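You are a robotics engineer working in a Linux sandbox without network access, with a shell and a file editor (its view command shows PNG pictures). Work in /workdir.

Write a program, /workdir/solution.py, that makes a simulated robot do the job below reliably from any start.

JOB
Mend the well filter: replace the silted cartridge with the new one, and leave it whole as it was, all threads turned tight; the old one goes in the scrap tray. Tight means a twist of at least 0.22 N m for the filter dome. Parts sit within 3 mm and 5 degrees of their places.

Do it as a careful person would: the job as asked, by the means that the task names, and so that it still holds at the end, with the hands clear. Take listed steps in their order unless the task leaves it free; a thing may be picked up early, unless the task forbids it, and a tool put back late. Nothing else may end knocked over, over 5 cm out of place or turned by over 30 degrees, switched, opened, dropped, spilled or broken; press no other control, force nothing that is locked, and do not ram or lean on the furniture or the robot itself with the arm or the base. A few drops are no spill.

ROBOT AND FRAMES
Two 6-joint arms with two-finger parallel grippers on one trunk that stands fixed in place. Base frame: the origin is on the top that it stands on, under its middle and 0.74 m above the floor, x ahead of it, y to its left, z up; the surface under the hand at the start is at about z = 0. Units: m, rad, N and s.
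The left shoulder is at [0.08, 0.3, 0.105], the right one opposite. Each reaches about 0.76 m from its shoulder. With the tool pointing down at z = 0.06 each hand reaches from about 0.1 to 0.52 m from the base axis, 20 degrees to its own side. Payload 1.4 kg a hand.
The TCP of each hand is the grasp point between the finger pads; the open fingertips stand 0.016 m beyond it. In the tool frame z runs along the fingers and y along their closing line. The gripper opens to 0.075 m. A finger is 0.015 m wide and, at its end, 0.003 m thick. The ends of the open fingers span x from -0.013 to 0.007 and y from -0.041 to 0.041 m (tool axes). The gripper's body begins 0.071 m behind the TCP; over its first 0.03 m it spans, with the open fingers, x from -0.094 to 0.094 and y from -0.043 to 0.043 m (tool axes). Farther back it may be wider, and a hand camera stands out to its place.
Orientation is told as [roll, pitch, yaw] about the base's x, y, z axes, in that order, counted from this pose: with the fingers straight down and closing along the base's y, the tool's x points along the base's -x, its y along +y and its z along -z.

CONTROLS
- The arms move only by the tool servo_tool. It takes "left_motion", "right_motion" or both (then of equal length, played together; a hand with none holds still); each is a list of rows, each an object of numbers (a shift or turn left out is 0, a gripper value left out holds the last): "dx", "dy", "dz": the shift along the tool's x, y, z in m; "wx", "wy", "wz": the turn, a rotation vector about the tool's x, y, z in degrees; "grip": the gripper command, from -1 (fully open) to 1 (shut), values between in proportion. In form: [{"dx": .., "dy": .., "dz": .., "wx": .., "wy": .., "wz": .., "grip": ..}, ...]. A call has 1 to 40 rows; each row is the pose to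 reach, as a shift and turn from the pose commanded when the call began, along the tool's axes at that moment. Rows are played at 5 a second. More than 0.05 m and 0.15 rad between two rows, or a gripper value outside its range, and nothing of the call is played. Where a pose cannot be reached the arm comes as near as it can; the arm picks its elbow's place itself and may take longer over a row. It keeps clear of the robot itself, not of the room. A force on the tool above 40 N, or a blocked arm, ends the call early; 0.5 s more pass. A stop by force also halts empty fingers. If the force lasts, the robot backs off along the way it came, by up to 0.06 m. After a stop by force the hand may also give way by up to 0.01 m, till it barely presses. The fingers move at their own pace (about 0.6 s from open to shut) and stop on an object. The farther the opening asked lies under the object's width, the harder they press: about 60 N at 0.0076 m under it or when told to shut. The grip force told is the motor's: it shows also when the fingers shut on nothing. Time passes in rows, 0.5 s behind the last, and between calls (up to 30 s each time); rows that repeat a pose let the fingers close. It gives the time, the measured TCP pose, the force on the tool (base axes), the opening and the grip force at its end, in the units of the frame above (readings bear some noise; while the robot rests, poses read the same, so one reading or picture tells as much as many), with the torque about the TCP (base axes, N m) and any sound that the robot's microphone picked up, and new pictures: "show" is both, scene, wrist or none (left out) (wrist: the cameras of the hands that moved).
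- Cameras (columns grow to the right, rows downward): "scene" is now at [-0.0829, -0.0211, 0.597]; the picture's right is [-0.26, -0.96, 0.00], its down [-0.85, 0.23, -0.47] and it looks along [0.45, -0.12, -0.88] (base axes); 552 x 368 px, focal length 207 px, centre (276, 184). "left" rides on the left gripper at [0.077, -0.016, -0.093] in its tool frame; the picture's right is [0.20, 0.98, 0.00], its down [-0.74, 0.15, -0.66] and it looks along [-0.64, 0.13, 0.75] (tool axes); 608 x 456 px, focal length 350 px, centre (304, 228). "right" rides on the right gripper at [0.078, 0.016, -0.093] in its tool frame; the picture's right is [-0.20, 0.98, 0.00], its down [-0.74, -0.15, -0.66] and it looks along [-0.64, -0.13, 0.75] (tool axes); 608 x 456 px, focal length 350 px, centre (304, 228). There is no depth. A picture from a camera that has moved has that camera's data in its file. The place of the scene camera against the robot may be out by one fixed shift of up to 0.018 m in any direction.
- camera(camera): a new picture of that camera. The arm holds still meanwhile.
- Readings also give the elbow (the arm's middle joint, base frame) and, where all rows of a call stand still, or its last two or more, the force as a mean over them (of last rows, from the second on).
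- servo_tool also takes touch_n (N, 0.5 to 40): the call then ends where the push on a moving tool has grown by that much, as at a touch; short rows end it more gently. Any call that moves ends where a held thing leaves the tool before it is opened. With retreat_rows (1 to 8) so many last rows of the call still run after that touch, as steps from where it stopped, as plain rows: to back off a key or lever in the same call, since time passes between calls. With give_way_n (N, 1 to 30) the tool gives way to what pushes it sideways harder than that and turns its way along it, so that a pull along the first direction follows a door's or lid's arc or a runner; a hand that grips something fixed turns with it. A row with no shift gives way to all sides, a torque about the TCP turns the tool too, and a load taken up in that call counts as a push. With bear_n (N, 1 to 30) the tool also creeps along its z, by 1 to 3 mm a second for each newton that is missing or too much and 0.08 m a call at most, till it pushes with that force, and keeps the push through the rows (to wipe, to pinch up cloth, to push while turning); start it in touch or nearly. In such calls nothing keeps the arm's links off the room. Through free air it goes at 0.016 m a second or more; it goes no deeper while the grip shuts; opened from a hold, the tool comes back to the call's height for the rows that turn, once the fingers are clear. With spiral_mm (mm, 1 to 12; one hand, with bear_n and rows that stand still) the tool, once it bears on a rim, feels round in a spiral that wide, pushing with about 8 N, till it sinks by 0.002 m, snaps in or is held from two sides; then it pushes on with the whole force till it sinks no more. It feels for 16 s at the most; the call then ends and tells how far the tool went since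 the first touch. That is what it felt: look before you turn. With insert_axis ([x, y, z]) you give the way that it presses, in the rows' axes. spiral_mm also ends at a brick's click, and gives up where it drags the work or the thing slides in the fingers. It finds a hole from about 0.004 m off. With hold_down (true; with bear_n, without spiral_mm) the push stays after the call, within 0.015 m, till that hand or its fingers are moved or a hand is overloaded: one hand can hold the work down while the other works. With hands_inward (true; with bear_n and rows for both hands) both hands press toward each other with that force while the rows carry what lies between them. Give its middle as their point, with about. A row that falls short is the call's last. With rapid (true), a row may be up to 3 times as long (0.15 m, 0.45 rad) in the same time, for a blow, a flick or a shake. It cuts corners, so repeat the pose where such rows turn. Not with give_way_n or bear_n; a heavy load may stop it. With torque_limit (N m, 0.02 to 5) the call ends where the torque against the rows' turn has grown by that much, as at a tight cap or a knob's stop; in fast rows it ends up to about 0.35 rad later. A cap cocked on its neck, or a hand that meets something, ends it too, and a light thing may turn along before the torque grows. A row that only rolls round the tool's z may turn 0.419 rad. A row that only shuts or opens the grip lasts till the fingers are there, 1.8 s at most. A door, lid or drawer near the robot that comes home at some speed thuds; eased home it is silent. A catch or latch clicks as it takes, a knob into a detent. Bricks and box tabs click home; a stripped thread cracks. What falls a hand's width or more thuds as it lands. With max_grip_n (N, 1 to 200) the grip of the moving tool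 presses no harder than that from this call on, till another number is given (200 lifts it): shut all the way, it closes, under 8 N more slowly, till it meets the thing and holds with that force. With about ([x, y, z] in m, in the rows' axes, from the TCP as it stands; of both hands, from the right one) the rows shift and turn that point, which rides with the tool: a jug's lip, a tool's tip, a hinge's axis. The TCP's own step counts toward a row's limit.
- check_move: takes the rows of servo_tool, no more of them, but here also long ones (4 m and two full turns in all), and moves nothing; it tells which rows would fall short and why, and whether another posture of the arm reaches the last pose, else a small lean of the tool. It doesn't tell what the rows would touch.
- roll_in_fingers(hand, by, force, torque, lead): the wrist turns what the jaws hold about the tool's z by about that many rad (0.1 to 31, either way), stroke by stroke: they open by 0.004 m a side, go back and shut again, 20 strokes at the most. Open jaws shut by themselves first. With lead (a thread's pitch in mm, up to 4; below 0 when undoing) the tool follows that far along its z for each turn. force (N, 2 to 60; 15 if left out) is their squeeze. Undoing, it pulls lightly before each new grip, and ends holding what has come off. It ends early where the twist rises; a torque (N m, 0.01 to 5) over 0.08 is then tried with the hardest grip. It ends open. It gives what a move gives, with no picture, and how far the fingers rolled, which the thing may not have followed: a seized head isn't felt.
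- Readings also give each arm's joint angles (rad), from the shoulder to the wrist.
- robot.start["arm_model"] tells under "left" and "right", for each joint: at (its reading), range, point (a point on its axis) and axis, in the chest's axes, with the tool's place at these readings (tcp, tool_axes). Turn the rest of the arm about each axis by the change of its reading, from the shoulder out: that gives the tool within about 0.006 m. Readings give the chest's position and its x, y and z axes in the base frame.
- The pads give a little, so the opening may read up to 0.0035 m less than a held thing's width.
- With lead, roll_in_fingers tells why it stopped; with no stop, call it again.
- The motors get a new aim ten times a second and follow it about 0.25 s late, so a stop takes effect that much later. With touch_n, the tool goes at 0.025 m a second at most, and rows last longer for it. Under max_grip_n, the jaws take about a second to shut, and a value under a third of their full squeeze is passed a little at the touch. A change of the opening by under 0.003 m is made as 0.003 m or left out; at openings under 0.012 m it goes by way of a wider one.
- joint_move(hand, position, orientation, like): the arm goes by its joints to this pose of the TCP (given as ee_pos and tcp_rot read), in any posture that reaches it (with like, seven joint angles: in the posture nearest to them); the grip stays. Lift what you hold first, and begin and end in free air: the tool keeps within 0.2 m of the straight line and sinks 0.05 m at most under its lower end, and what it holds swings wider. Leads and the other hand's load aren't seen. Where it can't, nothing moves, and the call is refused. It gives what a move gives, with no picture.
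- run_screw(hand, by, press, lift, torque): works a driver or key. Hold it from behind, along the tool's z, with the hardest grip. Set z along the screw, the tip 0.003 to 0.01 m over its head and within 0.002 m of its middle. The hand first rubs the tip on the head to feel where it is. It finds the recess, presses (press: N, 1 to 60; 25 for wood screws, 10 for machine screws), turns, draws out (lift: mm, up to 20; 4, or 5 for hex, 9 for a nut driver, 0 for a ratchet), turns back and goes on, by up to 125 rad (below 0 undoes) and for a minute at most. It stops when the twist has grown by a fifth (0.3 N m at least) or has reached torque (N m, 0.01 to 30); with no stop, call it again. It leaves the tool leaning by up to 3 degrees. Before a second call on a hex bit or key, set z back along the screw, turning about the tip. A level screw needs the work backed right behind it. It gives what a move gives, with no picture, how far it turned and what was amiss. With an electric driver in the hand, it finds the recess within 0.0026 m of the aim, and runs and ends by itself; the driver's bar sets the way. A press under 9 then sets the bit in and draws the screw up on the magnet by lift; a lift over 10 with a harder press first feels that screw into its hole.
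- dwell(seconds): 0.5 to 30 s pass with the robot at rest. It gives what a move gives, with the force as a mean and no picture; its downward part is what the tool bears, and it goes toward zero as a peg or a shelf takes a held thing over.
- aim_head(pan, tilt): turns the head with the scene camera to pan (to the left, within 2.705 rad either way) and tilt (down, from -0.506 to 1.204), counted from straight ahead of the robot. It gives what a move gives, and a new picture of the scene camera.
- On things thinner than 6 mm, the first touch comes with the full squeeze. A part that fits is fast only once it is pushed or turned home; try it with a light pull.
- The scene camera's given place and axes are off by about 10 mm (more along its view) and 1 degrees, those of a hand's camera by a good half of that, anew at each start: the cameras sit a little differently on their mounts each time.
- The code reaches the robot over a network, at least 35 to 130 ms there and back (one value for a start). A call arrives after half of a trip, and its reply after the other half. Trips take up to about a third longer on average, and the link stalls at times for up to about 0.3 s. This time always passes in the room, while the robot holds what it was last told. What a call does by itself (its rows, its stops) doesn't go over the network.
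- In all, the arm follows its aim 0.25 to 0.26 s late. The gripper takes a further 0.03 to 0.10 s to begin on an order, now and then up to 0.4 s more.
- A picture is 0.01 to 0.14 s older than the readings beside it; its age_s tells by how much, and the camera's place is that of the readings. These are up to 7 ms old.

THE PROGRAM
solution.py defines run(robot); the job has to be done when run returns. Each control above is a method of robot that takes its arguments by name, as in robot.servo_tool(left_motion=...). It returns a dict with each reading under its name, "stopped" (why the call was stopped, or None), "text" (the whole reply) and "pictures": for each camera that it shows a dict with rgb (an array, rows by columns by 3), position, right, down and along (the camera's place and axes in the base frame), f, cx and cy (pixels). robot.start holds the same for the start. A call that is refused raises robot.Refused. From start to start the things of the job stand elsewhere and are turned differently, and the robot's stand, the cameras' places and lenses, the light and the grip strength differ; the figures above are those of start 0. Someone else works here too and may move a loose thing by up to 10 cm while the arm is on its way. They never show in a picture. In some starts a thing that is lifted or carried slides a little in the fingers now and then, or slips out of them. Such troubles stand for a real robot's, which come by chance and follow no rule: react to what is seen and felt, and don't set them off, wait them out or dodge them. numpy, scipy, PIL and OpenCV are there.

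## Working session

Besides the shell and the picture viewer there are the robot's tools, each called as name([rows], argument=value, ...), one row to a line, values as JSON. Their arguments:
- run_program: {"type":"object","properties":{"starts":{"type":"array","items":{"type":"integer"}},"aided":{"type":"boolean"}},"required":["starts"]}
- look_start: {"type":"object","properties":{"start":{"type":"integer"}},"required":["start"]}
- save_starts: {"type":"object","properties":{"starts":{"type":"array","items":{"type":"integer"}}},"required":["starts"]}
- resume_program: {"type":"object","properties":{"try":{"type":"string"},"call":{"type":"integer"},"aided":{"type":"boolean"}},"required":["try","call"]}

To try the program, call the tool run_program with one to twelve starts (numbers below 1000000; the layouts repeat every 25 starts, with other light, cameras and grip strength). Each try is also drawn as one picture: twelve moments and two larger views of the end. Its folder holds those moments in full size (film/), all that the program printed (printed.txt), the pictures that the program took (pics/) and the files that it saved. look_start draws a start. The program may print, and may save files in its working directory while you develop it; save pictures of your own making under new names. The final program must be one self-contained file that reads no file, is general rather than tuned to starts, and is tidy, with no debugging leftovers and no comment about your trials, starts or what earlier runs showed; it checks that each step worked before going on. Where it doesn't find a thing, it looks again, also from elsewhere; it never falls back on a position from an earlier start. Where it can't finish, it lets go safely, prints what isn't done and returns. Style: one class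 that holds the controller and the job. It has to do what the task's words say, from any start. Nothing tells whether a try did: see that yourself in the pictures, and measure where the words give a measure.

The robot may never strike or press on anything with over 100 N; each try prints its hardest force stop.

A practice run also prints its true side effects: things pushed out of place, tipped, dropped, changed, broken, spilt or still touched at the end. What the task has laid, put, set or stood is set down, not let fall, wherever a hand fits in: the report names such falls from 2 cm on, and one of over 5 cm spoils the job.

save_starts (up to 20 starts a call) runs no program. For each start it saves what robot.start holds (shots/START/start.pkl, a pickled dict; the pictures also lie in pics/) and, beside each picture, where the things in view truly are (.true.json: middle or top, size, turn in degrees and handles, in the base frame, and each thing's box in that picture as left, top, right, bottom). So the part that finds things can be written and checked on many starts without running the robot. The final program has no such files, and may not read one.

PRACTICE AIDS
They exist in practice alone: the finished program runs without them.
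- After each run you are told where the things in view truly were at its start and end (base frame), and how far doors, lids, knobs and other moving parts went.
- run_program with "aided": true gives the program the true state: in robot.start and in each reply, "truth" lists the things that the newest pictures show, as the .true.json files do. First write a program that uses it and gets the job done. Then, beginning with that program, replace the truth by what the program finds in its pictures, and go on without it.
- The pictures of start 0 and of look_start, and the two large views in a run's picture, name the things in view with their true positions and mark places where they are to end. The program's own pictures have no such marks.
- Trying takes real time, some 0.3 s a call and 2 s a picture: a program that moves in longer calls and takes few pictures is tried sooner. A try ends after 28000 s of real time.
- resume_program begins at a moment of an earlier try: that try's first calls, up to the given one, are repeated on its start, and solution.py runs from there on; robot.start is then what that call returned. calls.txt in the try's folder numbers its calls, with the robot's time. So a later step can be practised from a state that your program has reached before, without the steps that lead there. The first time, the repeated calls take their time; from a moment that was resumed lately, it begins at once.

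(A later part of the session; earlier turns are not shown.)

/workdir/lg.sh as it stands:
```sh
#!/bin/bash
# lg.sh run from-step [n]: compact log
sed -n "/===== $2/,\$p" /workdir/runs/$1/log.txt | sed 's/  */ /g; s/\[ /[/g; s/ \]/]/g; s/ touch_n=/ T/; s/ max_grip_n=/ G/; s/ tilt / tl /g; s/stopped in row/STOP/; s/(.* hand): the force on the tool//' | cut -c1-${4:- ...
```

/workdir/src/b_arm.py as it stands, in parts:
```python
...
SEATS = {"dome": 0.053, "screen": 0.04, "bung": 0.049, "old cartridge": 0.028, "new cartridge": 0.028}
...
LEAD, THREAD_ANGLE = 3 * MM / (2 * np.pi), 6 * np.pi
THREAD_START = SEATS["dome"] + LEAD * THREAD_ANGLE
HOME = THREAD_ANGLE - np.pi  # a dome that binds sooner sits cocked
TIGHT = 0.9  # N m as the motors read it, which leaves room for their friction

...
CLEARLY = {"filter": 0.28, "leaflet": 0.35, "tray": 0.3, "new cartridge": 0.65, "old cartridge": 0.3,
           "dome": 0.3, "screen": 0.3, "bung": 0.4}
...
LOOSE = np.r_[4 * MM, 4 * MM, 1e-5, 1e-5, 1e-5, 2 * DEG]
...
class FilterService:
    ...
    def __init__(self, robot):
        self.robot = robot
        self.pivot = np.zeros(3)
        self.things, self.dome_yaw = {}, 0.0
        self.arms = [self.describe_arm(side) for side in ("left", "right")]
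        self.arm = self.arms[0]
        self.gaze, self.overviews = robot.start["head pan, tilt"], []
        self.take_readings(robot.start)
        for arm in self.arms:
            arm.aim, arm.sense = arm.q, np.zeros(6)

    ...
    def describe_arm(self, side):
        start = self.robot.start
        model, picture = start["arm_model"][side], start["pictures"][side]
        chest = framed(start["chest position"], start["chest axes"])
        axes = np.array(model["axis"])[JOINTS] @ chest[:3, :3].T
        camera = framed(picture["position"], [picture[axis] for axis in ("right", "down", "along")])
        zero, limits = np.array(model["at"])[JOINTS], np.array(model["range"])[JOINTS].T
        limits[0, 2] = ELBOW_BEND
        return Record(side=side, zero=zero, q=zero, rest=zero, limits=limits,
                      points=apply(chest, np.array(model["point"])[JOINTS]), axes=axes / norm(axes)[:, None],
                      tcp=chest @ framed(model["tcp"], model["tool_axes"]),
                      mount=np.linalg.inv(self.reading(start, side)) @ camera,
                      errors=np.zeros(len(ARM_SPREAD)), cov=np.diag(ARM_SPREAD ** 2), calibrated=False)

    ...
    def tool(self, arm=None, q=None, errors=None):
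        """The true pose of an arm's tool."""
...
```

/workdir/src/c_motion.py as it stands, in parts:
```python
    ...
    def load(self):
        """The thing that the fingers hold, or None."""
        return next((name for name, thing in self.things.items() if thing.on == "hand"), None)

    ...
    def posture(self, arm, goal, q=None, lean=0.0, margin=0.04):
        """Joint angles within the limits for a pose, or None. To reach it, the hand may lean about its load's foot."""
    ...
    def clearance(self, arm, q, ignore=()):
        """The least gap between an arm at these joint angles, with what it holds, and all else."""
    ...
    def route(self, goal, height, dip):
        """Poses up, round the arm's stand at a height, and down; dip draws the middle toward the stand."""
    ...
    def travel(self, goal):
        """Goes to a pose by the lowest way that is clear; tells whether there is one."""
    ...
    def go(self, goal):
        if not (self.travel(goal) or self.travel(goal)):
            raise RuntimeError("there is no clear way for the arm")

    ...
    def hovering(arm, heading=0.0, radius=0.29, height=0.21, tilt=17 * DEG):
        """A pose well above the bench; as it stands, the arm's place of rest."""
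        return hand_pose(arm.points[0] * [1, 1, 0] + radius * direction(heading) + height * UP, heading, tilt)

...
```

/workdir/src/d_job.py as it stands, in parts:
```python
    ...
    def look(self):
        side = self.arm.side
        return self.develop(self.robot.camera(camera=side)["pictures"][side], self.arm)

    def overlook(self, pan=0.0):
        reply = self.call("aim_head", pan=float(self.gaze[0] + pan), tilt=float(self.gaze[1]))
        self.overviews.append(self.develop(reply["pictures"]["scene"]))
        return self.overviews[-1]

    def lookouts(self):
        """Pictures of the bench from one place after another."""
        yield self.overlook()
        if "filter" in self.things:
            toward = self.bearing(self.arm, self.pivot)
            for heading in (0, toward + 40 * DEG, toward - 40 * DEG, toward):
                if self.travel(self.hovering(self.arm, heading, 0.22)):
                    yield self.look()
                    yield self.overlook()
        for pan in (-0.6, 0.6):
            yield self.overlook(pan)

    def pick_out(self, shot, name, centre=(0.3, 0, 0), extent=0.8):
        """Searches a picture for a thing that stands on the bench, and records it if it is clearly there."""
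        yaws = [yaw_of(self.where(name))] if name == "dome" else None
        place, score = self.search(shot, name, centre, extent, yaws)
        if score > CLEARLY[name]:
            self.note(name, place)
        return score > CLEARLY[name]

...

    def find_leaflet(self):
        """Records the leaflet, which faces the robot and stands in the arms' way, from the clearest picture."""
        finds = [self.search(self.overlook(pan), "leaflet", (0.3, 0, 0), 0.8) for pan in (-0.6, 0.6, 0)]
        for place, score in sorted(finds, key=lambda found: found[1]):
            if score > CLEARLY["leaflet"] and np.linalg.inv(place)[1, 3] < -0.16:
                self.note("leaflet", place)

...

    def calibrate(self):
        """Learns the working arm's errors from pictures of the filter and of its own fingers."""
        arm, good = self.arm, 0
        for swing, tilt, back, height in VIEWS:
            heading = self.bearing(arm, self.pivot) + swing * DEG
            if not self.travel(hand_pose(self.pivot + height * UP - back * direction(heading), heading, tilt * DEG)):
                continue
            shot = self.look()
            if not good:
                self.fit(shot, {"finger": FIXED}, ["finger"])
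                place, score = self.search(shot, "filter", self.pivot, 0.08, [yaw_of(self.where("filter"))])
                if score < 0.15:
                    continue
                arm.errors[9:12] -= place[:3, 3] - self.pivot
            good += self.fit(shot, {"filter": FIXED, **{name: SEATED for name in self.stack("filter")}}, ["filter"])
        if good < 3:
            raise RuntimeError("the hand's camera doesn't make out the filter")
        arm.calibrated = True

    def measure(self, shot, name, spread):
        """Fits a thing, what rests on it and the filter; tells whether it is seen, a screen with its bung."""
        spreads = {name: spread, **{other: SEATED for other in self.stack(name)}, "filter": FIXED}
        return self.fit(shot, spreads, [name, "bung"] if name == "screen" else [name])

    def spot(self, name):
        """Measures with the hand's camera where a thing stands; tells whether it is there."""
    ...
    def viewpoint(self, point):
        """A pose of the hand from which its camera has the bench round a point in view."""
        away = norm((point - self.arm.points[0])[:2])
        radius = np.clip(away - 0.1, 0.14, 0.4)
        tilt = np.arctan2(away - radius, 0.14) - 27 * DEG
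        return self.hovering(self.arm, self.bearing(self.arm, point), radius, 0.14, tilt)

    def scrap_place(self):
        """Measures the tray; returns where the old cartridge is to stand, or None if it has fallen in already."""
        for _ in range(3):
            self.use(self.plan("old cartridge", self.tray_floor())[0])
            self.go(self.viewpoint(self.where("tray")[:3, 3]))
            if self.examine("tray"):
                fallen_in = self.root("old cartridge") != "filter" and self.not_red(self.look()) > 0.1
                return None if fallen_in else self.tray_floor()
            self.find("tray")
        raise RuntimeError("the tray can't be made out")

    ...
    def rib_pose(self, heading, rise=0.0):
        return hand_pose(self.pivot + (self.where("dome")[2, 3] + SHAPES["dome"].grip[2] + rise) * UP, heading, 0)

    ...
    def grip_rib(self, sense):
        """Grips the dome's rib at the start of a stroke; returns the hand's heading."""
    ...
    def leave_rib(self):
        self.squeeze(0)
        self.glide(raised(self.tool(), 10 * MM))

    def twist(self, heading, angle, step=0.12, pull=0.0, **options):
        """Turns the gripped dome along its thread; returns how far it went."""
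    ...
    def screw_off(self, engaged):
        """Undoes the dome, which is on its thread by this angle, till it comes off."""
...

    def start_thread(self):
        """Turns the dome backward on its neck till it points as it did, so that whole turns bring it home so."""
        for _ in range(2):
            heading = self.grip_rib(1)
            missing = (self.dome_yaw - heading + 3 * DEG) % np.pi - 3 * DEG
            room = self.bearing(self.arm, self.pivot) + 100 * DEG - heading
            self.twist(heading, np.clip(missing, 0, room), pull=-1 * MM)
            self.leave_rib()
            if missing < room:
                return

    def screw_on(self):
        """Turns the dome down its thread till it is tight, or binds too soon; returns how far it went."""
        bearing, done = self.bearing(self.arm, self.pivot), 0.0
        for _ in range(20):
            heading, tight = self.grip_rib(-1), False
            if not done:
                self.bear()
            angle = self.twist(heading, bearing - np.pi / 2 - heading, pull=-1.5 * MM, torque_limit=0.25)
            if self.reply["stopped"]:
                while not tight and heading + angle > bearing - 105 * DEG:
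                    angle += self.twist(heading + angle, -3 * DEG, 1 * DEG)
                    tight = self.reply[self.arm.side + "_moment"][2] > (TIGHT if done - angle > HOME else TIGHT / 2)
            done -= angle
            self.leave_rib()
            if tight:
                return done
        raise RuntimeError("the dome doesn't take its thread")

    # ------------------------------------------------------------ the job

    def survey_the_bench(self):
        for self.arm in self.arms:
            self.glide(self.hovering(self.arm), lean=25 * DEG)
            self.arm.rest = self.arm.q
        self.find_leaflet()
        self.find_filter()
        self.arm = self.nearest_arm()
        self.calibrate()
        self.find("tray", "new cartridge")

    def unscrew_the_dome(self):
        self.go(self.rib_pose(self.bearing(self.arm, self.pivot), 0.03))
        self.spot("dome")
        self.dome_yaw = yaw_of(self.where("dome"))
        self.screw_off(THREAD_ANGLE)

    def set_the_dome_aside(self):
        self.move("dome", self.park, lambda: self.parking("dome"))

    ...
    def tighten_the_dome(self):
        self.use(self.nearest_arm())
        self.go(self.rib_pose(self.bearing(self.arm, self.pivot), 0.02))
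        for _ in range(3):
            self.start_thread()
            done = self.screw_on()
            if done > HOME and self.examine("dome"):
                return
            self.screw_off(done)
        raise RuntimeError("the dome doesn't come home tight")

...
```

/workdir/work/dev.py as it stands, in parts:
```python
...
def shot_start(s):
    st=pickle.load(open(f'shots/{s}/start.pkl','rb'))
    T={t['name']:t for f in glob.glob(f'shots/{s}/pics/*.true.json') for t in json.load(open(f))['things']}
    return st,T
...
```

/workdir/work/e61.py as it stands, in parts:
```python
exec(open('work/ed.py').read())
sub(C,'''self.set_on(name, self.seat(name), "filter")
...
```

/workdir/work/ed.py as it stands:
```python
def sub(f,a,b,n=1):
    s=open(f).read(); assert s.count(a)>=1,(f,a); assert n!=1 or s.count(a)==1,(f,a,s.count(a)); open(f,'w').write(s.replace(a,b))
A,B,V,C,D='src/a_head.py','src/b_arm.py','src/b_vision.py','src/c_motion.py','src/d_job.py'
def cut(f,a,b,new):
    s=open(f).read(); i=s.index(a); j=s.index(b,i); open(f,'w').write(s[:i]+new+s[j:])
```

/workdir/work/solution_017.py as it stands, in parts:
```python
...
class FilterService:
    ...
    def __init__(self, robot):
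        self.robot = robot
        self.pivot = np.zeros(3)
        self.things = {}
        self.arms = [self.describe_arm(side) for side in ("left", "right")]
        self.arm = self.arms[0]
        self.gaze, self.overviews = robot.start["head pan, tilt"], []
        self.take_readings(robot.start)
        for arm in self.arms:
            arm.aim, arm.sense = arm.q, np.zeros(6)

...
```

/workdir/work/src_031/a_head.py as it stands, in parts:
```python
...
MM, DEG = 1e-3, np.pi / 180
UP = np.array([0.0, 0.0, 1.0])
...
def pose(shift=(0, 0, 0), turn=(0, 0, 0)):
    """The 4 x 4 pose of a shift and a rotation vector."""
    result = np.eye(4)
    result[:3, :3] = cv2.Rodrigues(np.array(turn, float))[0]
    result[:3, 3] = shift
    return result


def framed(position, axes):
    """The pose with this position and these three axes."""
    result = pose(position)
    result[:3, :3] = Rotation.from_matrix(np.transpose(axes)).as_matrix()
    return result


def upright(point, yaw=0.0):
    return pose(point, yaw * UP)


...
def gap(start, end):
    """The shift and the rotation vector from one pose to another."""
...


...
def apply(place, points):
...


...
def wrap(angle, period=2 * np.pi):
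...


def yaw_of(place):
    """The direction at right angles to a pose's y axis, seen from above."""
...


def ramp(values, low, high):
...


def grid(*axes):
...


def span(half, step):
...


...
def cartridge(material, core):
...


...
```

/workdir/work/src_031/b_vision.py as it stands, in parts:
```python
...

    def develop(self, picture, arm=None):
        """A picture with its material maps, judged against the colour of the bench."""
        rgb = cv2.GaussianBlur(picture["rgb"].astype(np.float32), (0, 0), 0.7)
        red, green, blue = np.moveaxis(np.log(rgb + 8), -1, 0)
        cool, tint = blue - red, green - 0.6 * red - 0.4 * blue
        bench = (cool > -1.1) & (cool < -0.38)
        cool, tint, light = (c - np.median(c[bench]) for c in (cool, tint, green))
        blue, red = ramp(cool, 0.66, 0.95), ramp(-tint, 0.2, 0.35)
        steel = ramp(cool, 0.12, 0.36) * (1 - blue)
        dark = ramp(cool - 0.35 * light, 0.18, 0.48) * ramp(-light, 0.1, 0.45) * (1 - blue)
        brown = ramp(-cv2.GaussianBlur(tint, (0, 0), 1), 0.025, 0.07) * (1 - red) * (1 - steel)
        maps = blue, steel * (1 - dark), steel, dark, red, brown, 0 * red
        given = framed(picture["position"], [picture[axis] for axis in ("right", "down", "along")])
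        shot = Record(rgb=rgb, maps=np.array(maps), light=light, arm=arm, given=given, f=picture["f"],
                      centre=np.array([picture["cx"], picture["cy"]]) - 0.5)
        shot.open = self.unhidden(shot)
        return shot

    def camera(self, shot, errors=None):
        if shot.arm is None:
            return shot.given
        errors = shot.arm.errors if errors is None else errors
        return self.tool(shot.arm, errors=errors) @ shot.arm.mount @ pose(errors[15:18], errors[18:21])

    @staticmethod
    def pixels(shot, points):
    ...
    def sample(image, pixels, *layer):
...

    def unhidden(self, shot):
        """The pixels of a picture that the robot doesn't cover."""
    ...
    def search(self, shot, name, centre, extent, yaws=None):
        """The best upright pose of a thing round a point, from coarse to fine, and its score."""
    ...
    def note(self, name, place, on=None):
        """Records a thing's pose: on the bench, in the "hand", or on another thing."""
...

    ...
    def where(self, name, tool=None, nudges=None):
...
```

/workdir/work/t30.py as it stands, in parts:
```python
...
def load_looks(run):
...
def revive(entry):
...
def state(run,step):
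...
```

```bash
cd /workdir && cat > work/e65.py <<'E'
exec(open('work/ed.py').read())
cut(V,'    def develop(','    def camera(','''    def develop(self, picture, arm=None):
        """A picture with its material maps, judged against the colour of the bench."""
        shot = Record(rgb=cv2.GaussianBlur(picture["rgb"].astype(np.float32), (0, 0), 0.7), arm=arm,
                      given=camera_pose(picture), f=picture["f"], centre=np.array([picture["cx"], picture["cy"]]) - 0.5)
        shot.open = self.unhidden(shot)
        red, green, blue = np.moveaxis(np.log(shot.rgb + 8), -1, 0)
        colours = np.array([blue - red, green - 0.6 * red - 0.4 * blue, green])
        cool, tint, shot.light = colours - self.bench_colour(shot, colours)[:, None, None]
        blue, red = ramp(cool, 0.66, 0.95), ramp(-tint, 0.2, 0.35)
        steel = ramp(cool, 0.12, 0.36) * (1 - blue)
        dark = ramp(cool - 0.35 * shot.light, 0.18, 0.48) * ramp(-shot.light, 0.1, 0.45) * (1 - blue)
        brown = ramp(-cv2.GaussianBlur(tint, (0, 0), 1), 0.025, 0.07) * (1 - red) * (1 - steel)
        shot.maps = np.array([blue, steel * (1 - dark), steel, dark, red, brown, 0 * red])
        return shot

    def bench_colour(self, shot, colours):
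        """The coolness, tint and lightness of the wood that a picture shows close by."""
        middle = shot.given[:3, 3] * [1, 1, 0] if shot.arm else (0.27, 0, 0)
        points = grid(span(0.25, 0.005), span(0.25, 0.005), [0]) + middle
        pixels = self.pixels(shot, apply(np.linalg.inv(self.camera(shot)), points))
        cool, tint, _ = samples = np.array([self.sample(colour, pixels) for colour in colours])
        wood = (self.sample(shot.open, pixels) > 0) & (cool > -1.1) & (cool < -0.28) & (tint > -0.15)
        return np.median(samples[:, wood] if wood.any() else samples, 1)

''')
sub(A,'''def upright(point''','''def camera_pose(picture):
    return framed(picture["position"], [picture[axis] for axis in ("right", "down", "along")])


def upright(point''')
sub(B,'''        model, picture = start["arm_model"][side], start["pictures"][side]
        chest = framed(start["chest position"], start["chest axes"])
''','''        model, chest = start["arm_model"][side], framed(start["chest position"], start["chest axes"])
''')
sub(B,'''        camera = framed(picture["position"], [picture[axis] for axis in ("right", "down", "along")])
''','')
sub(B,'''side)) @ camera,''','''side)) @ camera_pose(start["pictures"][side]),''')
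sub(B,'''self.things, self.dome_yaw = {}, 0.0''','''self.things = {}''')
sub(B,'''HOME = THREAD_ANGLE - np.pi  # a dome that binds sooner sits cocked
''','')
cut(D,'    def start_thread(','    # ------------------------------------------------------------ the job','''    def screw_on(self):
        """Turns the dome down its thread till it binds; tells whether it is home and tight there."""
        bearing = self.bearing(self.arm, self.pivot)
        for _ in range(20):
            heading, bound = self.grip_rib(-1), False
            heading += self.twist(heading, bearing - np.pi / 2 - heading, pull=-1.5 * MM, torque_limit=0.25)
            if self.reply["stopped"]:
                while not bound and heading > bearing - 105 * DEG:
                    heading += self.twist(heading, -3 * DEG, 1 * DEG)
                    home = self.where("dome")[2, 3] < SEATS["dome"] + 2.5 * MM
                    bound = self.reply[self.arm.side + "_moment"][2] > (TIGHT if home else TIGHT / 2)
            self.leave_rib()
            if bound:
                return home
        return False

''')
cut(D,'    def unscrew_the_dome(','    def set_the_dome_aside','''    def unscrew_the_dome(self):
        self.go(self.rib_pose(self.bearing(self.arm, self.pivot), 0.03))
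        self.spot("dome")
        self.screw_off(THREAD_ANGLE)

''')
cut(D,'        for _ in range(3):\n            self.start_thread()','        raise RuntimeError("the dome doesn\'t come home','''        for attempt in range(3):
            if attempt:
                self.screw_off(0)
            if self.screw_on():
                return
''')
E
python work/e65.py; cat > work/t65.py <<'E'
exec(open('work/t30.py').read())
seen=set(); rows=[]
for run in sorted(glob.glob('runs/0[23]*'))[::-1]:
    s=run.split('start')[-1]; run=run[5:]
    if s in seen or not s.isdigit(): continue
    try:
        d,n,T0,tr=pickle.load(open(f'runs/{run}/state_survey_the_bench.pkl','rb')); v=state(run,'survey_the_bench')
    except Exception: continue
    fs=sorted(glob.glob(f'runs/{run}/pics/*scene.png'))
    if len(fs)<5: continue
    seen.add(s)
    _,T=shot_start(int(s)%25); ty=T['wire screen']['yaw']*DEG if 'wire screen' in T else T['filter dome']['yaw']*DEG
    for a in v.arms: a.q=a.rest=v.posture(a,v.hovering(a),lean=25*DEG)
    f=fs[4]; pic=json.load(open(f[:-4]+'.json')); pic['rgb']=np.array(Image.open(f).convert('RGB'))
    shot=v.develop(pic); dome,top=v.search(shot,'dome',(0.3,0,SEATS['dome']),0.7)
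    P,sc=v.search(shot,'filter',dome[:3,3]*[1,1,0],0.02)
    Q,s2=v.search(shot,'filter',dome[:3,3]*[1,1,0],0.02,list(ty+np.arange(15,346,2.5)*DEG))
    rows.append((sc-s2,s,round(top,2),round(sc,2),round(s2,2),round(wrap(yaw_of(P)-ty)/DEG,1),round(wrap(yaw_of(Q)-ty)/DEG)))
rows.sort()
for r in rows[:14]+rows[-3:]: print(r[1:])
print(len(rows),np.std([r[5] for r in rows]),max(abs(r[5]) for r in rows))
E
time python work/t65.py
```

```text
('65', np.float64(0.44), np.float64(0.38), np.float64(0.26), np.float64(-0.2), -16)
('104', np.float64(0.67), np.float64(0.48), np.float64(0.3), np.float64(-4.0), -13)
('115', np.float64(0.51), np.float64(0.49), np.float64(0.29), np.float64(0.1), -18)
('54', np.float64(0.67), np.float64(0.52), np.float64(0.32), np.float64(-4.6), -14)
('140', np.float64(0.5), np.float64(0.49), np.float64(0.28), np.float64(-0.5), -18)
('90', np.float64(0.54), np.float64(0.53), np.float64(0.31), np.float64(-0.2), -18)
('110', np.float64(0.61), np.float64(0.54), np.float64(0.32), np.float64(-0.4), 14)
('129', np.float64(0.66), np.float64(0.53), np.float64(0.3), np.float64(-0.6), -18)
('102', np.float64(0.61), np.float64(0.59), np.float64(0.35), np.float64(-0.4), 19)
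('88', np.float64(0.55), np.float64(0.55), np.float64(0.31), np.float64(0.5), 17)
('57', np.float64(0.63), np.float64(0.55), np.float64(0.3), np.float64(-0.4), 20)
('138', np.float64(0.64), np.float64(0.58), np.float64(0.32), np.float64(-0.4), 22)
('78', np.float64(0.64), np.float64(0.6), np.float64(0.34), np.float64(0.5), 20)
('89', np.float64(0.57), np.float64(0.57), np.float64(0.31), np.float64(-0.4), 17)
('121', np.float64(0.65), np.float64(0.61), np.float64(0.26), np.float64(-0.2), -18)
('147', np.float64(0.67), np.float64(0.62), np.float64(0.27), np.float64(0.8), -17)
('122', np.float64(0.65), np.float64(0.64), np.float64(0.27), np.float64(-1.4), -18)
48 1.0759504035192948 4.6
real	1m29.009s
user	1m24.180s
sys	0m2.388s
```

```bash
cd /workdir && cat > work/e66.py <<'E'
exec(open('work/ed.py').read())
cut(D,'    def find_leaflet(','    def calibrate(','''    def find_leaflet(self, shots):
        """Records the leaflet, which faces the robot and stands in the arms' way, from the clearest picture."""
        finds = [self.search(shot, "leaflet", (0.3, 0, 0), 0.8) for shot in shots]
        for place, score in sorted(finds, key=lambda found: found[1]):
            if score > CLEARLY["leaflet"] and np.linalg.inv(place)[1, 3] < -0.16:
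                self.note("leaflet", place)

    def find_filter(self, shots):
        """Records the filter, which its blue dome gives away, from the clearest picture."""
        domes = [self.search(shot, "dome", (0.3, 0, SEATS["dome"]), 0.7)[0] for shot in shots]
        finds = [self.search(shot, "filter", dome[:3, 3] * [1, 1, 0], 0.02) for shot, dome in zip(shots, domes)]
        place, score = max(finds, key=lambda found: found[1])
        if score < CLEARLY["filter"]:
            raise RuntimeError("the filter is nowhere to be seen")
        self.pivot = place[:3, 3]
        self.note("filter", place)
        self.note("dome", pose(SEATS["dome"] * UP), "filter")

''')
sub(D,'''        self.find_leaflet()
        self.find_filter()
''','''        shots = [self.overlook(pan) for pan in (-0.6, 0.6, 0)]
        self.find_leaflet(shots)
        self.find_filter(shots)
''')
cut(D,'        if "filter" in self.things:\n            toward','        for pan in (-0.6, 0.6):','''        toward = self.bearing(self.arm, self.pivot)
        for heading in (0, toward + 40 * DEG, toward - 40 * DEG, toward):
            if self.travel(self.hovering(self.arm, heading, 0.22)):
                yield self.look()
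                yield self.overlook()
''')
E
python work/e66.py; cat > work/t66.py <<'E'
exec(open('work/t30.py').read())
L=load_looks('032_start172'); n=max(L); v,shot,_,_=revive(L[n])
g=v.viewpoint(v.where('tray')[:3,3]); print(g[:3,3],v.where('tray')[:3,3],v.arm.errors[:15].round(3))
floor=max(v.tool()[2,3],g[2,3])
for rise,dip in grid([0,.02,.04],[0,.06]):
    up,ac,dn=v.route(g,floor+rise,dip); q=v.arm.q; o=[]
    for P in up+ac+dn:
        q2=v.posture(v.arm,P,q,25*DEG)
        if q2 is None: o.append('X'); continue
        q=q2; o.append(round(v.clearance(v.arm,q)*1e3))
    print(rise,dip,len(up),len(ac),o,np.degrees(q).round())
E
python work/t66.py
```

```text
[ 0.184 -0.236  0.14 ] [ 0.209 -0.223  0.   ] [-0.002  0.002  0.011  0.009  0.004  0.016 -0.001 -0.002 -0.003  0.001  0.006 -0.001 -0.001 -0.006 -0.041]
0.0 0.0 1 14 [61, 61, 62, 63, 63, 64, 64, 65, 65, 65, 65, 65, 64, 63, 'X', 51, 47, 44] [ 25.  -9. 111.  86.  90.  -6.]
0.0 0.06 1 14 [61, 62, 64, 65, 65, 65, 65, 65, 65, 65, 64, 64, 62, 60, 'X', 51, 47, 44] [ 25.  -9. 111.  86.  90.  -6.]
0.02 0.0 1 14 [60, 61, 61, 62, 63, 64, 64, 65, 65, 65, 65, 65, 64, 'X', 'X', 'X', 51, 47, 44] [ 25.  -9. 111.  86.  90.  -6.]
0.02 0.06 1 14 [60, 62, 63, 64, 65, 65, 65, 65, 65, 64, 63, 63, 62, 'X', 'X', 'X', 51, 47, 44] [ 25.  -9. 111.  86.  90.  -6.]
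0.04 0.0 3 14 [60, 60, 61, 61, 61, 62, 63, 64, 65, 65, 65, 65, 65, 64, 'X', 'X', 'X', 'X', 'X', 52, 47, 44] [ 25.  -9. 111.  86.  90.  -6.]
0.04 0.06 3 14 [60, 60, 61, 61, 63, 64, 65, 65, 65, 65, 64, 64, 63, 'X', 'X', 'X', 'X', 'X', 'X', 52, 47, 44] [ 25.  -9. 111.  86.  90.  -6.]
```

```bash
cd /workdir && python - <<'E'
exec(open('work/ed.py').read())
sub(D,'''tilt = np.arctan2(away - radius, 0.14) - 27 * DEG''','''tilt = max(np.arctan2(away - radius, 0.14) - 27 * DEG, -4 * DEG)''')
E
python work/t66.py | cut -c1-140; for s in 147 125 140 146 141 138 135; do echo $s; ./lg.sh 032_start$s scrap_the 120 190 | grep "tray\|not_red" | grep -v "PARK\|LET_GO" | head -5; done
```

```text
[ 0.184 -0.236  0.14 ] [ 0.209 -0.223  0.   ] [-0.002  0.002  0.011  0.009  0.004  0.016 -0.001 -0.002 -0.003  0.001  0.006 -0.001 -0.001 -0
0.0 0.0 1 14 [61, 62, 63, 63, 64, 64, 65, 65, 65, 65, 65, 65, 64, 63, 56, 51, 47, 37] [ 25. -13. 113.  83.  90.  -6.]
0.0 0.06 1 14 [61, 63, 64, 65, 65, 65, 65, 65, 65, 65, 64, 64, 63, 60, 56, 51, 47, 37] [ 25. -13. 113.  83.  90.  -6.]
0.02 0.0 1 14 [60, 61, 62, 63, 64, 64, 65, 65, 65, 65, 65, 65, 64, 62, 60, 56, 51, 47, 37] [ 25. -13. 113.  83.  90.  -6.]
0.02 0.06 1 14 [60, 62, 64, 65, 65, 65, 65, 65, 65, 64, 63, 63, 62, 61, 60, 56, 51, 47, 37] [ 25. -13. 113.  83.  90.  -6.]
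0.04 0.0 3 14 [60, 60, 61, 61, 61, 62, 63, 64, 65, 65, 65, 65, 65, 64, 63, 62, 'X', 60, 57, 52, 47, 37] [ 25. -13. 113.  83.  90.  -6.]
0.04 0.06 3 14 [60, 60, 61, 61, 63, 64, 65, 65, 65, 65, 64, 63, 63, 62, 61, 60, 'X', 60, 57, 52, 47, 37] [ 25. -13. 113.  83.  90.  -6.]
147
161 search tray hand 0.6 [9. -390.8 0.] 91
161 fit True {'filter': 0.0, 'tray': 0.8} tool [0. -0.9 3.2] moved [1.3 -1.9 -0.] err[-14.9 -3. -0.5] tl 0.0/0 dyaw 0 true 0
181 fit True {'tray': 0.76} tool [-1.2 0.1 0.] moved [3.2 -2. -0.] err[-11.7 -5. -0.5] tl 0.0/0 dyaw 1 true 0
181 not_red -> 0.002
125
158 search tray hand 0.45 [13. -392.5 0.] 91
158 fit True {'filter': 0.0, 'tray': 0.61} tool [1.1 -1.3 2.2] moved [-0.4 -1.6 -0.] err[-4.2 -3.9 -0.5] tl 0.0/0 dyaw 1 true 0
177 fit True {'tray': 0.89} tool [-0.9 -0.6 1.5] moved [2.3 -0.4 -0.] err[-1.9 -4.3 -0.5] tl 0.0/0 dyaw 0 true 0
177 not_red -> 0.002
140
153 search tray hand 0.5 [-177.5 -218. 0.] 124
153 fit True {'filter': 0.97, 'tray': 0.79} tool [-0.5 -0.3 1.2] moved [-0.1 1.8 -0.] err[-0.8 0.3 -0.5] tl 0.0/0 dyaw 0 true -99
169 fit True {'tray': 0.84} tool [-0.1 0.1 0.9] moved [1. -1.3 -0.] err[0.2 -1. -0.5] tl 0.0/0 dyaw 0 true -99
169 not_red -> 0.005
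146
156 search tray hand 0.44 [15.5 -396.5 0.] 89
156 fit True {'filter': 0.0, 'tray': 0.62} tool [-1.3 -1.4 2.6] moved [0.9 0.2 -0.] err[-8.8 -6.6 -0.5] tl 0.0/0 dyaw 1 true 0
175 fit True {'tray': 0.79} tool [-1.3 -1.1 1.9] moved [3. -0.1 -0.] err[-5.8 -6.7 -0.5] tl 0.0/0 dyaw 1 true 0
175 not_red -> 0.002
141
160 search tray hand 0.41 [4.8 -388.5 0.] 92
160 fit True {'filter': 0.0, 'tray': 0.62} tool [-0.8 -1.5 3.9] moved [1.2 -3. -0.] err[-13. -1.5 -0.5] tl 0.0/0 dyaw 0 true 0
175 fit True {'tray': 0.9} tool [-1.5 -0.6 2.1] moved [3.7 -1.7 -0.] err[-9.3 -3.1 -0.5] tl 0.0/0 dyaw 0 true 0
175 not_red -> 0.001
138
150 search tray hand 0.57 [285.8 -263.2 0.] 135
150 fit True {'filter': 0.0, 'tray': 0.71} tool [-0.2 0. 1.6] moved [1.5 -1.2 -0.] err[-0.7 -0.3 -0.5] tl 0.0/0 dyaw 0 true 0
166 fit True {'tray': 0.74} tool [-0.2 -0.3 0.1] moved [0.5 2.4 -0.] err[-0.2 2.1 -0.5] tl 0.0/0 dyaw 0 true 0
166 not_red -> 0.009
135
155 search tray hand 0.63 [141.5 -214. 0.] 127
155 fit True {'filter': 0.0, 'tray': 0.65} tool [-0.6 -0.1 2.9] moved [4. -3.6 -0.] err[-2.4 0.1 -0.5] tl 0.0/0 dyaw -0 true -9
172 fit True {'tray': 0.88} tool [0. 0.1 0.3] moved [0.2 -0.9 -0.] err[-2.2 -0.8 -0.5] tl 0.0/0 dyaw -0 true -9
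172 not_red -> 0.001
```

```bash
cd /workdir && ./lg.sh 032_start127 scrap_the 135 175 | grep -v " n=[0-9]* T10"
```

```text
146 ===== scrap_the_old_cartridge
146 SCRAP_PLACE [417s]
146 plan -> (right 0.175 1.063)
147 t=292 r n=40 [191.5 -202.2 138.1] yaw -18 tl 7.9 F [-8 1 -4] Mz 0.04 w 0.0751 
148 t=293 r n=3 [192. -229.7 140.] yaw -23 tl 7.5 F [-9 3 -4] Mz 0.09 w 0.0751 
149 search tray hand 0.57 [275. -259.8 0.] 134
149 fit True {'filter': 0.0, 'tray': 0.63} tool [0.3 0. -3.6] moved [-1.7 3.4 0.] err[-11.8 10.9 -0.5] tl 0.0/0 dyaw -0 true 0
149 scrap_place -> @[443.9 -455.4 4.]
149 TAKE old cartridge @[443.9 -455.4 4.] [435s]
149 plan -> (right 0.175 1.063)
150 t=300 r n=17 [-14.1 -24.3 146.5] yaw 61 tl 10.3 F [3 2 2] Mz -0.09 w 0.0751 
151 fit True {'filter': 0.95, 'old ca': 0.88} tool [0.2 -0.4 -0.2] moved [-0.7 -0.2 0.] err[-0.6 -0.1 0.] tl 0.2/0
152 t=302 r n=2 [-0.9 1.3 125.3] yaw 61 tl 9.9 F [1 -2 3] Mz 0.07 w 0.0751 
152 GRASP old cartridge @[208.6 -210.5 86.] [445s]
155 t=306 r n=1 [0.2 0.3 86.2] yaw 62 tl 10.2 F [3 1 1] Mz -0.06 w 0.0751 
156 t=309 r n=4 G45 [0.6 0.5 86.1] yaw 62 tl 10.4 F [0 1 -1] Mz -0.02 w 0.047 
157 t=310 r n=4 [0.6 0.3 98.4] yaw 62 tl 10.2 F [-3 -1 -4] Mz -0.04 w 0.047 <old err[-1.7 -0.3 0.3] tl 0.4/0>
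158 t=312 r n=4 [-0. 0.3 109.8] yaw 62 tl 10.1 F [2 0 -3] Mz -0.04 w 0.047 <old err[-1.3 -0.4 0.8] tl 0.5/0>
159 t=314 r n=5 [1.4 -0.5 122.4] yaw 62 tl 10.6 F [0 1 0] Mz 0.0 w 0.0 <old err[0.3 -0.1 36.4] tl 0.1/0> STOP 5 (right hand): the held thing left the tool; the commanded pose 
159 FREE_HAND [460s]
160 t=315 r n=2 [1.4 -0.5 122.4] yaw 62 tl 10.6 F [-1 1 -1] Mz -0.04 w 0.0748 
161 t=316 r n=2 [3.7 1.3 151.3] yaw 62 tl 11.1 F [-3 -1 -4] Mz 0.01 w 0.0748 
161 SCRAP_PLACE [461s]
161 plan -> (right 0.175 1.063)
162 t=322 r n=16 [176.8 -218.9 142.1] yaw -22 tl 8.1 F [1 -1 2] Mz 0.08 w 0.0748 
163 search tray hand 0.51 [270.6 -256.3 0.] 134
163 fit True {'filter': 0.0, 'tray': 0.58} tool [-0.1 -0.2 -1.1] moved [0. 2.7 0.] err[-14.6 13.6 -0.5] tl 0.0/0 dyaw -0 true 0
163 scrap_place -> @[444.6 -456.3 4.]
163 TAKE old cartridge @[444.6 -456.3 4.] [472s]
163 plan -> (right 0.175 1.063)
164 t=329 r n=16 [-15. -27.6 146.9] yaw 61 tl 9.8 F [1 1 0] Mz -0.04 w 0.0748 
165 fit True {'filter': 0.94, 'old ca': 0.89} tool [0.2 -0.2 0.] moved [-0.2 -0.9 -0.1] err[-0. 0.2 -0.1] tl 0.3/0
166 t=330 r n=2 [-2.5 0. 127.7] yaw 61 tl 10.1 F [0 -1 2] Mz 0.08 w 0.0748 
166 GRASP old cartridge @[209.3 -211.3 85.9] [481s]
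170 t=336 r n=1 [-0.3 -0.2 84.9] yaw 60 tl 10.1 F [4 2 2] Mz 0.02 w 0.0748 
171 t=336 r n=2 [0.1 -1. 86.3] yaw 60 tl 10.6 F [1 2 2] Mz 0.0 w 0.0748 
172 t=339 r n=4 G45 [0.5 -1.2 86.3] yaw 60 tl 10.6 F [0 2 2] Mz 0.02 w 0.0462 
173 t=340 r n=4 [0.1 -1. 95.8] yaw 60 tl 10.5 F [-4 -3 -4] Mz 0.03 w 0.0462 <old err[-0.5 0.3 -0.6] tl 0.5/0>
174 t=342 r n=4 [0.1 -0.7 106.2] yaw 60 tl 10.5 F [0 -1 -2] Mz 0.0 w 0.0462 <old err[-1.4 0.6 -0.2] tl 0.5/0>
175 t=343 r n=3 [0.6 -2.9 114.1] yaw 59 tl 10.6 F [0 1 -4] Mz -0.06 w 0.0462 <old err[-0.9 -0.5 -0.3] tl 0.3/0>
176 t=344 r n=4 [0.9 -0.5 125.] yaw 60 tl 10.7 F [-3 -2 -4] Mz -0.02 w 0.0462 <old err[-0.6 -0. -0.4] tl 0.1/0>
177 t=346 r n=4 [0.1 -1. 134.4] yaw 60 tl 10.6 F [-2 -2 -5] Mz -0.06 w 0.0462 <old err[-0.4 -0.6 0.] tl 0.2/0>
177 PARK old cartridge @[444.6 -456.3 4.] [497s]
177 BRING old cartridge @[444.6 -456.3 4.] [497s]
178 inhand old cartridge 0.4 slid [-0.7 -0.6 0.4] 0.5 was err[-0.4 -0.6 0.] tl 0.2/0 now err[0.4 -0.5 -0.2] tl 0.8/0
179 t=351 r n=21 [233.6 -247.6 103.4] yaw -22 tl 11.0 F [11 -4 3] Mz 0.07 w 0.0462 <old err[-1.2 -0.7 -8.2] tl 0.5/1>
180 inhand old cartridge 0.42 slid [-0.9 -0.1 0.4] 1.0 was err[-1.2 -0.7 -8.2] tl 0.5/1 now err[-0.7 -1.1 -8.4] tl 1.4/1
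180 bring -> (-0.386 shot)
180 fit True {'tray': 0.47} tool [-0. -0.2 0.5] moved [-1.2 2.2 -0.] err[-15.8 15.8 -0.5] tl 0.0/0 dyaw -0 true 0
180 not_red -> 0.096
180 FREE_HAND [508s]
181 search new cartridge scene 0.96 [138.7 -136.5 0.] 0
181 parking -> @[45.8 132. 0.]
181 PARK old cartridge @[45.8 132. 0.] [511s]
181 BRING old cartridge @[45.8 132. 0.] [511s]
182 inhand old cartridge 0.43 slid [-0.1 -0.1 0.1] -0.0 was err[-0.2 -1.7 -7.8] tl 1.2/2 now err[-0.2 -1.8 -7.8] tl 1.2/2
183 t=369 r n=40 [-99.4 287.5 244.8] yaw 82 tl 24.9 F [-1 -7 -7] Mz -0.01 w 0.0462 <old err[1.4 2.6 -6.] tl 12.5/15>
184 t=372 r n=13 [-164.3 339.4 83.8] yaw 92 tl 12.3 F [-1 10 2] Mz 0.0 w 0.0462 <old err[1.7 1.2 -7.] tl 0.3/3>
185 inhand old cartridge 0.35 slid [-0.4 0. 0.4] 0.0 was err[1.7 1.2 -7.] tl 0.3/3 now err[1.6 1.6 -7.3] tl 0.3/3
185 bring -> (1.603 shot)
185 LOWER old cartridge @[45.8 132. 0.] 1.603 [540s]
186 t=374 r n=2 [-164.7 340.9 79.4] yaw 92 tl 12.5 F [0 7 1] Mz -0.04 w 0.0462 <old err[0.2 1.3 -7.6] tl 0.2/3>
187 t=374 r n=2 [-164.2 340.5 77.8] yaw 92 tl 12.5 F [0 9 1] Mz -0.05 w 0.0462 <old err[0.8 1.9 -7.3] tl 0.1/3>
188 t=376 r n=2 [-164.1 340.7 77.7] yaw 92 tl 12.5 F [0 8 2] Mz -0.05 w 0.0462 <old err[0.9 1.1 -7.3] tl 0.1/3>
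189 t=376 r n=2 [-163.5 340.4 77.5] yaw 92 tl 12.5 F [-1 10 2] Mz -0.06 w 0.0462 <old err[1.5 1.8 -7.6] tl 0.1/3>
190 t=378 r n=2 [-163.5 339.8 77.8] yaw 92 tl 12.5 F [-1 10 2] Mz -0.02 w 0.0462 <old err[1.5 1.2 -7.3] tl 0.1/3>
193 t=382 r n=5 bear_n=8 [-165.2 342. 49.5] yaw 91 tl 13.0 F [-1 4 14] Mz 0.0 w 0.0462 <old err[-0.2 1.6 -9.5] tl 0.7/1>
193 bear -> 0.012
193 LET_GO old cartridge @[45.8 132. 0.] None [550s]
194 t=384 r n=2 [-165.6 342.4 50.9] yaw 91 tl 13.2 F [0 -1 -1] Mz 0.03 w 0.0751 
195 t=386 r n=5 [-165. 343. 57.1] yaw 91 tl 12.9 F [0 -6 -2] Mz 0.0 w 0.0751 
196 t=388 r n=7 [-165.4 342.3 75.9] yaw 91 tl 13.2 F [0 -2 -4] Mz -0.02 w 0.0751 
197 t=389 r n=6 [-165.9 341.9 92.2] yaw 91 tl 13.3 F [0 -2 -4] Mz 0.0 w 0.0751 
198 t=390 r n=2 [-164.8 310.9 110.6] yaw 91 tl 13.0 F [0 7 2] Mz -0.02 w 0.0751 
199 search old cartridge hand 0.81 [-165.4 339.5 0.] 0
199 fit True {'filter': 0.0, 'old ca': 0.77} tool [-0.2 -0. 4.6] moved [0.1 4.4 -0.] err[-0.6 -0.2 -0.] tl 0.0/0
199 SCRAP_PLACE [559s]
199 plan -> (right 0.175 1.607)
200 t=401 r n=37 [175.2 -215.2 142.8] yaw -22 tl 9.2 F [7 -4 3] Mz 0.05 w 0.0751 
201 search tray hand 0.52 [272.1 -257. 0.] 134
201 fit False {'filter': 0.0, 'tray': 0.42} tool [0. 0. 0.] moved [0. 0. 0.] err[-13. 10.3 -0.5] tl 0.0/0 dyaw -0 true 0
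202 t=404 r n=10 [168.7 -263.8 155.5] yaw 7 tl 9.6 F [-8 4 -4] Mz -0.08 w 0.0751 
203 search tray hand 0.39 [269.4 -265.3 0.] 134
203 fit False {'filter': 0.0, 'tray': 0.48} tool [0. 0. 0.] moved [0. 0. 0.] err[-15.8 2. -0.5] tl 0.0/0 dyaw -0 true 0
204 t=409 r n=16 [205.8 -173.6 151.5] yaw -50 tl 8.9 F [5 -2 3] Mz 0.07 w 0.0751 
205 search tray hand 0.46 [274.9 -254.3 0.] 135
205 fit False {'filter': 0.0, 'tray': 0.49} tool [0. 0. 0.] moved [0. 0. 0.] err[-10.3 13. -0.5] tl 0.0/0 dyaw 1 true 0
205 FIND tray [578s]
206 search tray scene 0.34 [266.8 -240.5 0.] 138
206 plan -> (right 0.175 1.607)
207 t=417 r n=10 [171.7 -207.1 138.7] yaw -20 tl 8.2 F [8 -2 3] Mz -0.09 w 0.0751 
208 search tray hand 0.52 [269.5 -257. 0.] 132
208 fit False {'filter': 0.0, 'tray': 0.24} tool [0. 0. 0.] moved [0. 0. 0.] err[-15.6 10.3 -0.5] tl 0.0/0 dyaw -2 true 0
209 t=420 r n=10 [167.3 -256.2 149.9] yaw 9 tl 8.7 F [-7 3 -4] Mz -0.07 w 0.0751 
210 search tray hand 0.41 [269.5 -265.2 0.] 134
210 fit True {'filter': 0.0, 'tray': 0.53} tool [0.2 0.3 0.3] moved [-1.6 -2.4 -0.] err[-17.2 -0.3 -0.5] tl 0.0/0 dyaw 0 true 0
211 not_red -> 0.003
211 scrap_place -> @[442. -463.5 4.]
211 TAKE old cartridge @[442. -463.5 4.] [598s]
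211 plan -> (right 0.175 1.607)
212 t=434 r n=40 [-164.7 312.5 130.5] yaw 92 tl 8.1 F [0 9 3] Mz 0.05 w 0.0751 
213 t=435 r n=2 [-164.8 315.3 112.6] yaw 92 tl 8.8 F [0 9 2] Mz 0.05 w 0.0751 
214 search old cartridge hand 0.87 [-163.3 344.9 0.] 0
214 fit True {'filter': 0.0, 'old ca': 0.81} tool [0.2 0.2 1.5] moved [-1.3 -0.9 -0.] err[0.1 -0.1 -0.] tl 0.0/0
215 t=436 r n=2 [-163.4 344. 101.6] yaw 92 tl 10.6 F [0 -7 -3] Mz -0.03 w 0.0751 
215 GRASP old cartridge @[44.6 133.5 58.] [615s]
219 t=442 r n=1 [-164.7 344.3 58.2] yaw 92 tl 10.2 F [0 6 0] Mz -0.06 w 0.0751 
220 t=444 r n=4 G45 [-165.1 343.7 60.4] yaw 93 tl 10.0 F [-1 -9 -3] Mz -0.06 w 0.0462 
221 t=446 r n=3 [-165.5 343.5 67.1] yaw 93 tl 9.9 F [0 -3 -2] Mz -0.04 w 0.0462 <old err[-0.3 0.6 -1.3] tl 0.1/0>
222 t=447 r n=4 [-165.3 343.5 76.] yaw 93 tl 9.9 F [-1 -8 -3] Mz -0.06 w 0.0462 <old err[-0.2 0.7 -2.3] tl 0.1/0>
223 t=448 r n=3 [-165.3 344.1 85.3] yaw 93 tl 10.1 F [0 -6 -3] Mz -0.08 w 0.0462 <old err[-0.1 0.3 -2.1] tl 0.1/0>
223 PARK old cartridge @[442. -463.5 4.] [625s]
223 BRING old cartridge @[442. -463.5 4.] [625s]
224 inhand old cartridge 0.36 slid [-0.6 0.5 0.] 0.0 was err[-0.1 0.3 -2.1] tl 0.1/0 now err[-0.7 0.8 -2.] tl 0.1/0
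225 t=465 r n=40 [193.1 -149.4 246.8] yaw -10 tl 23.6 F [-6 1 -6] Mz 0.04 w 0.0462 <old err[0.5 0.1 -4.6] tl 13.6/14>
226 t=468 r n=14 [230.5 -252.6 110.2] yaw -24 tl 10.7 F [9 -4 2] Mz 0.03 w 0.0459 <old err[0.2 -0.6 -1.] tl 0.7/2>
227 inhand old cartridge 0.41 slid [1.3 -0. 5.2] 4.0 was err[0.2 -0.6 -1.] tl 0.7/2 now err[-1.6 0.2 -6.3] tl 3.3/2
227 bring -> (-0.404 shot)
227 fit True {'tray': 0.3} tool [-0.3 -0.4 -0.2] moved [2.5 2.8 0.] err[-14.7 2.5 -0.5] tl 0.0/0 dyaw -1 true 0
227 not_red -> 0.059
227 LOWER old cartridge @[442. -463.5 4.] -0.404 [657s]
228 t=470 r n=1 [230.7 -252.1 107.7] yaw -23 tl 13.5 F [9 -5 2] Mz -0.07 w 0.0459 <old err[-1. 1. -6.9] tl 0.5/1>
229 t=471 r n=2 [235.6 -254.1 110.4] yaw -23 tl 14.7 F [-9 3 -4] Mz -0.05 w 0.0459 <old err[-1.5 0.8 -8.2] tl 0.7/2>
230 t=472 r n=2 [230.6 -252.6 105.7] yaw -23 tl 13.7 F [9 -4 2] Mz 0.03 w 0.0459 <old err[-1. 0.5 -6.9] tl 0.3/1>
231 t=473 r n=2 [233. -253.4 108.2] yaw -23 tl 14.4 F [-5 2 -4] Mz -0.04 w 0.0459 <old err[-1.3 0.5 -7.4] tl 0.5/2>
```

```bash
cd /workdir && for s in 127 141; do echo "## $s"; ./lg.sh 032_start$s survey 900 175 | grep -B4 -A14 "left the tool" | grep -A18 -B0 "" | grep -v " n=[0-9]* T10" | awk '/<dome/ {f=1} f' | head -20; done
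```

```text
## 127
## 141
253 t=445 l n=3 [-143.5 -21.4 105.] yaw -79 tl 19.1 F [0 0 -5] Mz -0.05 w 0.0125 <dome err[-0.4 0. -0.8] tl 0.2/0 dyaw -1 true 13>
254 t=446 l n=3 [-141.8 -21.7 113.2] yaw -78 tl 19.3 F [-3 3 -4] Mz 0.07 w 0.0125 <dome err[0.3 -0.4 -0.6] tl 0.1/0 dyaw -1 true 13>
255 t=448 l n=3 [-142.7 -21. 121.7] yaw -78 tl 19.4 F [0 -1 0] Mz 0.01 w 0.0 <dome err[0.6 7.2 23.9] tl 0.2/0 dyaw -3 true 15> STOP 3 (left hand): the held thing left the tool
255 FREE_HAND [615s]
256 t=450 l n=2 [-142.7 -21. 121.7] yaw -78 tl 19.4 F [0 1 0] Mz 0.0 w 0.0749 
257 t=451 l n=2 [-142.4 -23.9 151.5] yaw -79 tl 19.9 F [-1 4 -4] Mz 0.01 w 0.0749 
257 TAKE dome @[256.8 86. 62.] [618s]
257 plan -> (left 0.332 -1.369)
258 t=454 l n=6 [-149. 12.5 142.4] yaw -78 tl 18.3 F [0 -3 2] Mz 0.06 w 0.0749 
259 search dome hand 0.68 [-142.4 -25.5 0.] -78
259 fit True {'filter': 0.95, 'dome': 0.85} tool [0.2 0. 0.2] moved [-0.2 -2.3 -0.] err[0.4 -0.2 -0.5] tl 0.0/0 dyaw -1 true 15
259 fit True {'filter': 0.96, 'dome': 0.84} tool [-0. -0. -0.] moved [-0.1 -0.1 -0.1] err[0.4 -0.3 -0.6] tl 0.1/0 dyaw -1 true 15
260 t=456 l n=3 [-142.4 -27.2 136.4] yaw -76 tl 18.9 F [1 2 -3] Mz -0.08 w 0.0749 
260 GRASP dome @[114.2 58.1 96.9] [625s]
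263 t=461 l n=1 [-142.2 -28.5 97.3] yaw -76 tl 19.0 F [1 -4 3] Mz 0.03 w 0.0749 
--
291 fit True {'filter': 0.9, 'dome': 0.82} tool [-0. 0. -0.] moved [-0.1 0.1 0.] err[-0.2 -0.1 -0.7] tl 0.2/0 dyaw -1 true 43
292 t=500 l n=3 [0.1 1.1 159.5] yaw -48 tl 0.5 F [-1 -2 2] Mz 0.04 w 0.0746 
293 t=501 l n=2 [-0.4 1. 158.5] yaw -48 tl 0.3 F [-1 1 1] Mz 0.05 w 0.0746 
294 t=502 l n=4 G200 [-1.1 0.2 157.5] yaw -48 tl 0.1 F [-1 2 0] Mz 0.03 w 0.0125 
```

```bash
cd /workdir && cat > work/t67.py <<'E'
exec(open('work/t30.py').read())
import re
res=[]
for run in sorted(glob.glob('runs/03[12]*')+glob.glob('runs/028*')):
    run=run[5:]; log=open(f'runs/{run}/log.txt').read()
    m=re.search(r'\n(\d+) +search tray hand',log); m2=re.search(r'PARK old cartridge(?:.|\n)*?now err\[([^\]]*)\](?:.|\n)*?inhand old[^\n]*was err\[([^\]]*)\]',log)
    if not m or not m2: continue
    try: L=load_looks(run)
    except AssertionError: continue
    n=int(m.group(1)); e0=np.array(m2.group(1).split(),float); e1=np.array(m2.group(2).split(),float)
    out=[]
    for zs in (1e-5,6*MM):
        v,shot,truth,_=revive(L[n]); T0=v.tool()
        v.pick_out(shot,'tray',v.where('tray')[:3,3]*[1,1,0],0.15)
        sp=LOOSE.copy(); sp[2]=zs; sp[:2]=eval(sys.argv[1])
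        ok=v.measure(shot,'tray',sp); c=apply(v.where('tray'),np.array([[0,0,.0175]]))[0]
        rel=(c-truth['tray'][0]-gap(T0,v.tool())[0])*1e3-e1+e0*[0,0,0]
        R=upright((0,0,0),-yaw_of(v.tool()))[:3,:3]; out+=[*(R@rel),v.clarity['tray']]
    res.append(out); print(run,'arm',e1,np.round(out,1))
res=np.array(res); print(res.mean(0),res.std(0),abs(res).max(0))
E
python work/t67.py "4*MM"
```

```text
Traceback (most recent call last):
  File "/workdir/work/t67.py", line 14, in <module>
    v.pick_out(shot,'tray',v.where('tray')[:3,3]*[1,1,0],0.15)
                           ~~~~~~~^^^^^^^^
  File "src", line 611, in where
KeyError: 'tray'
```

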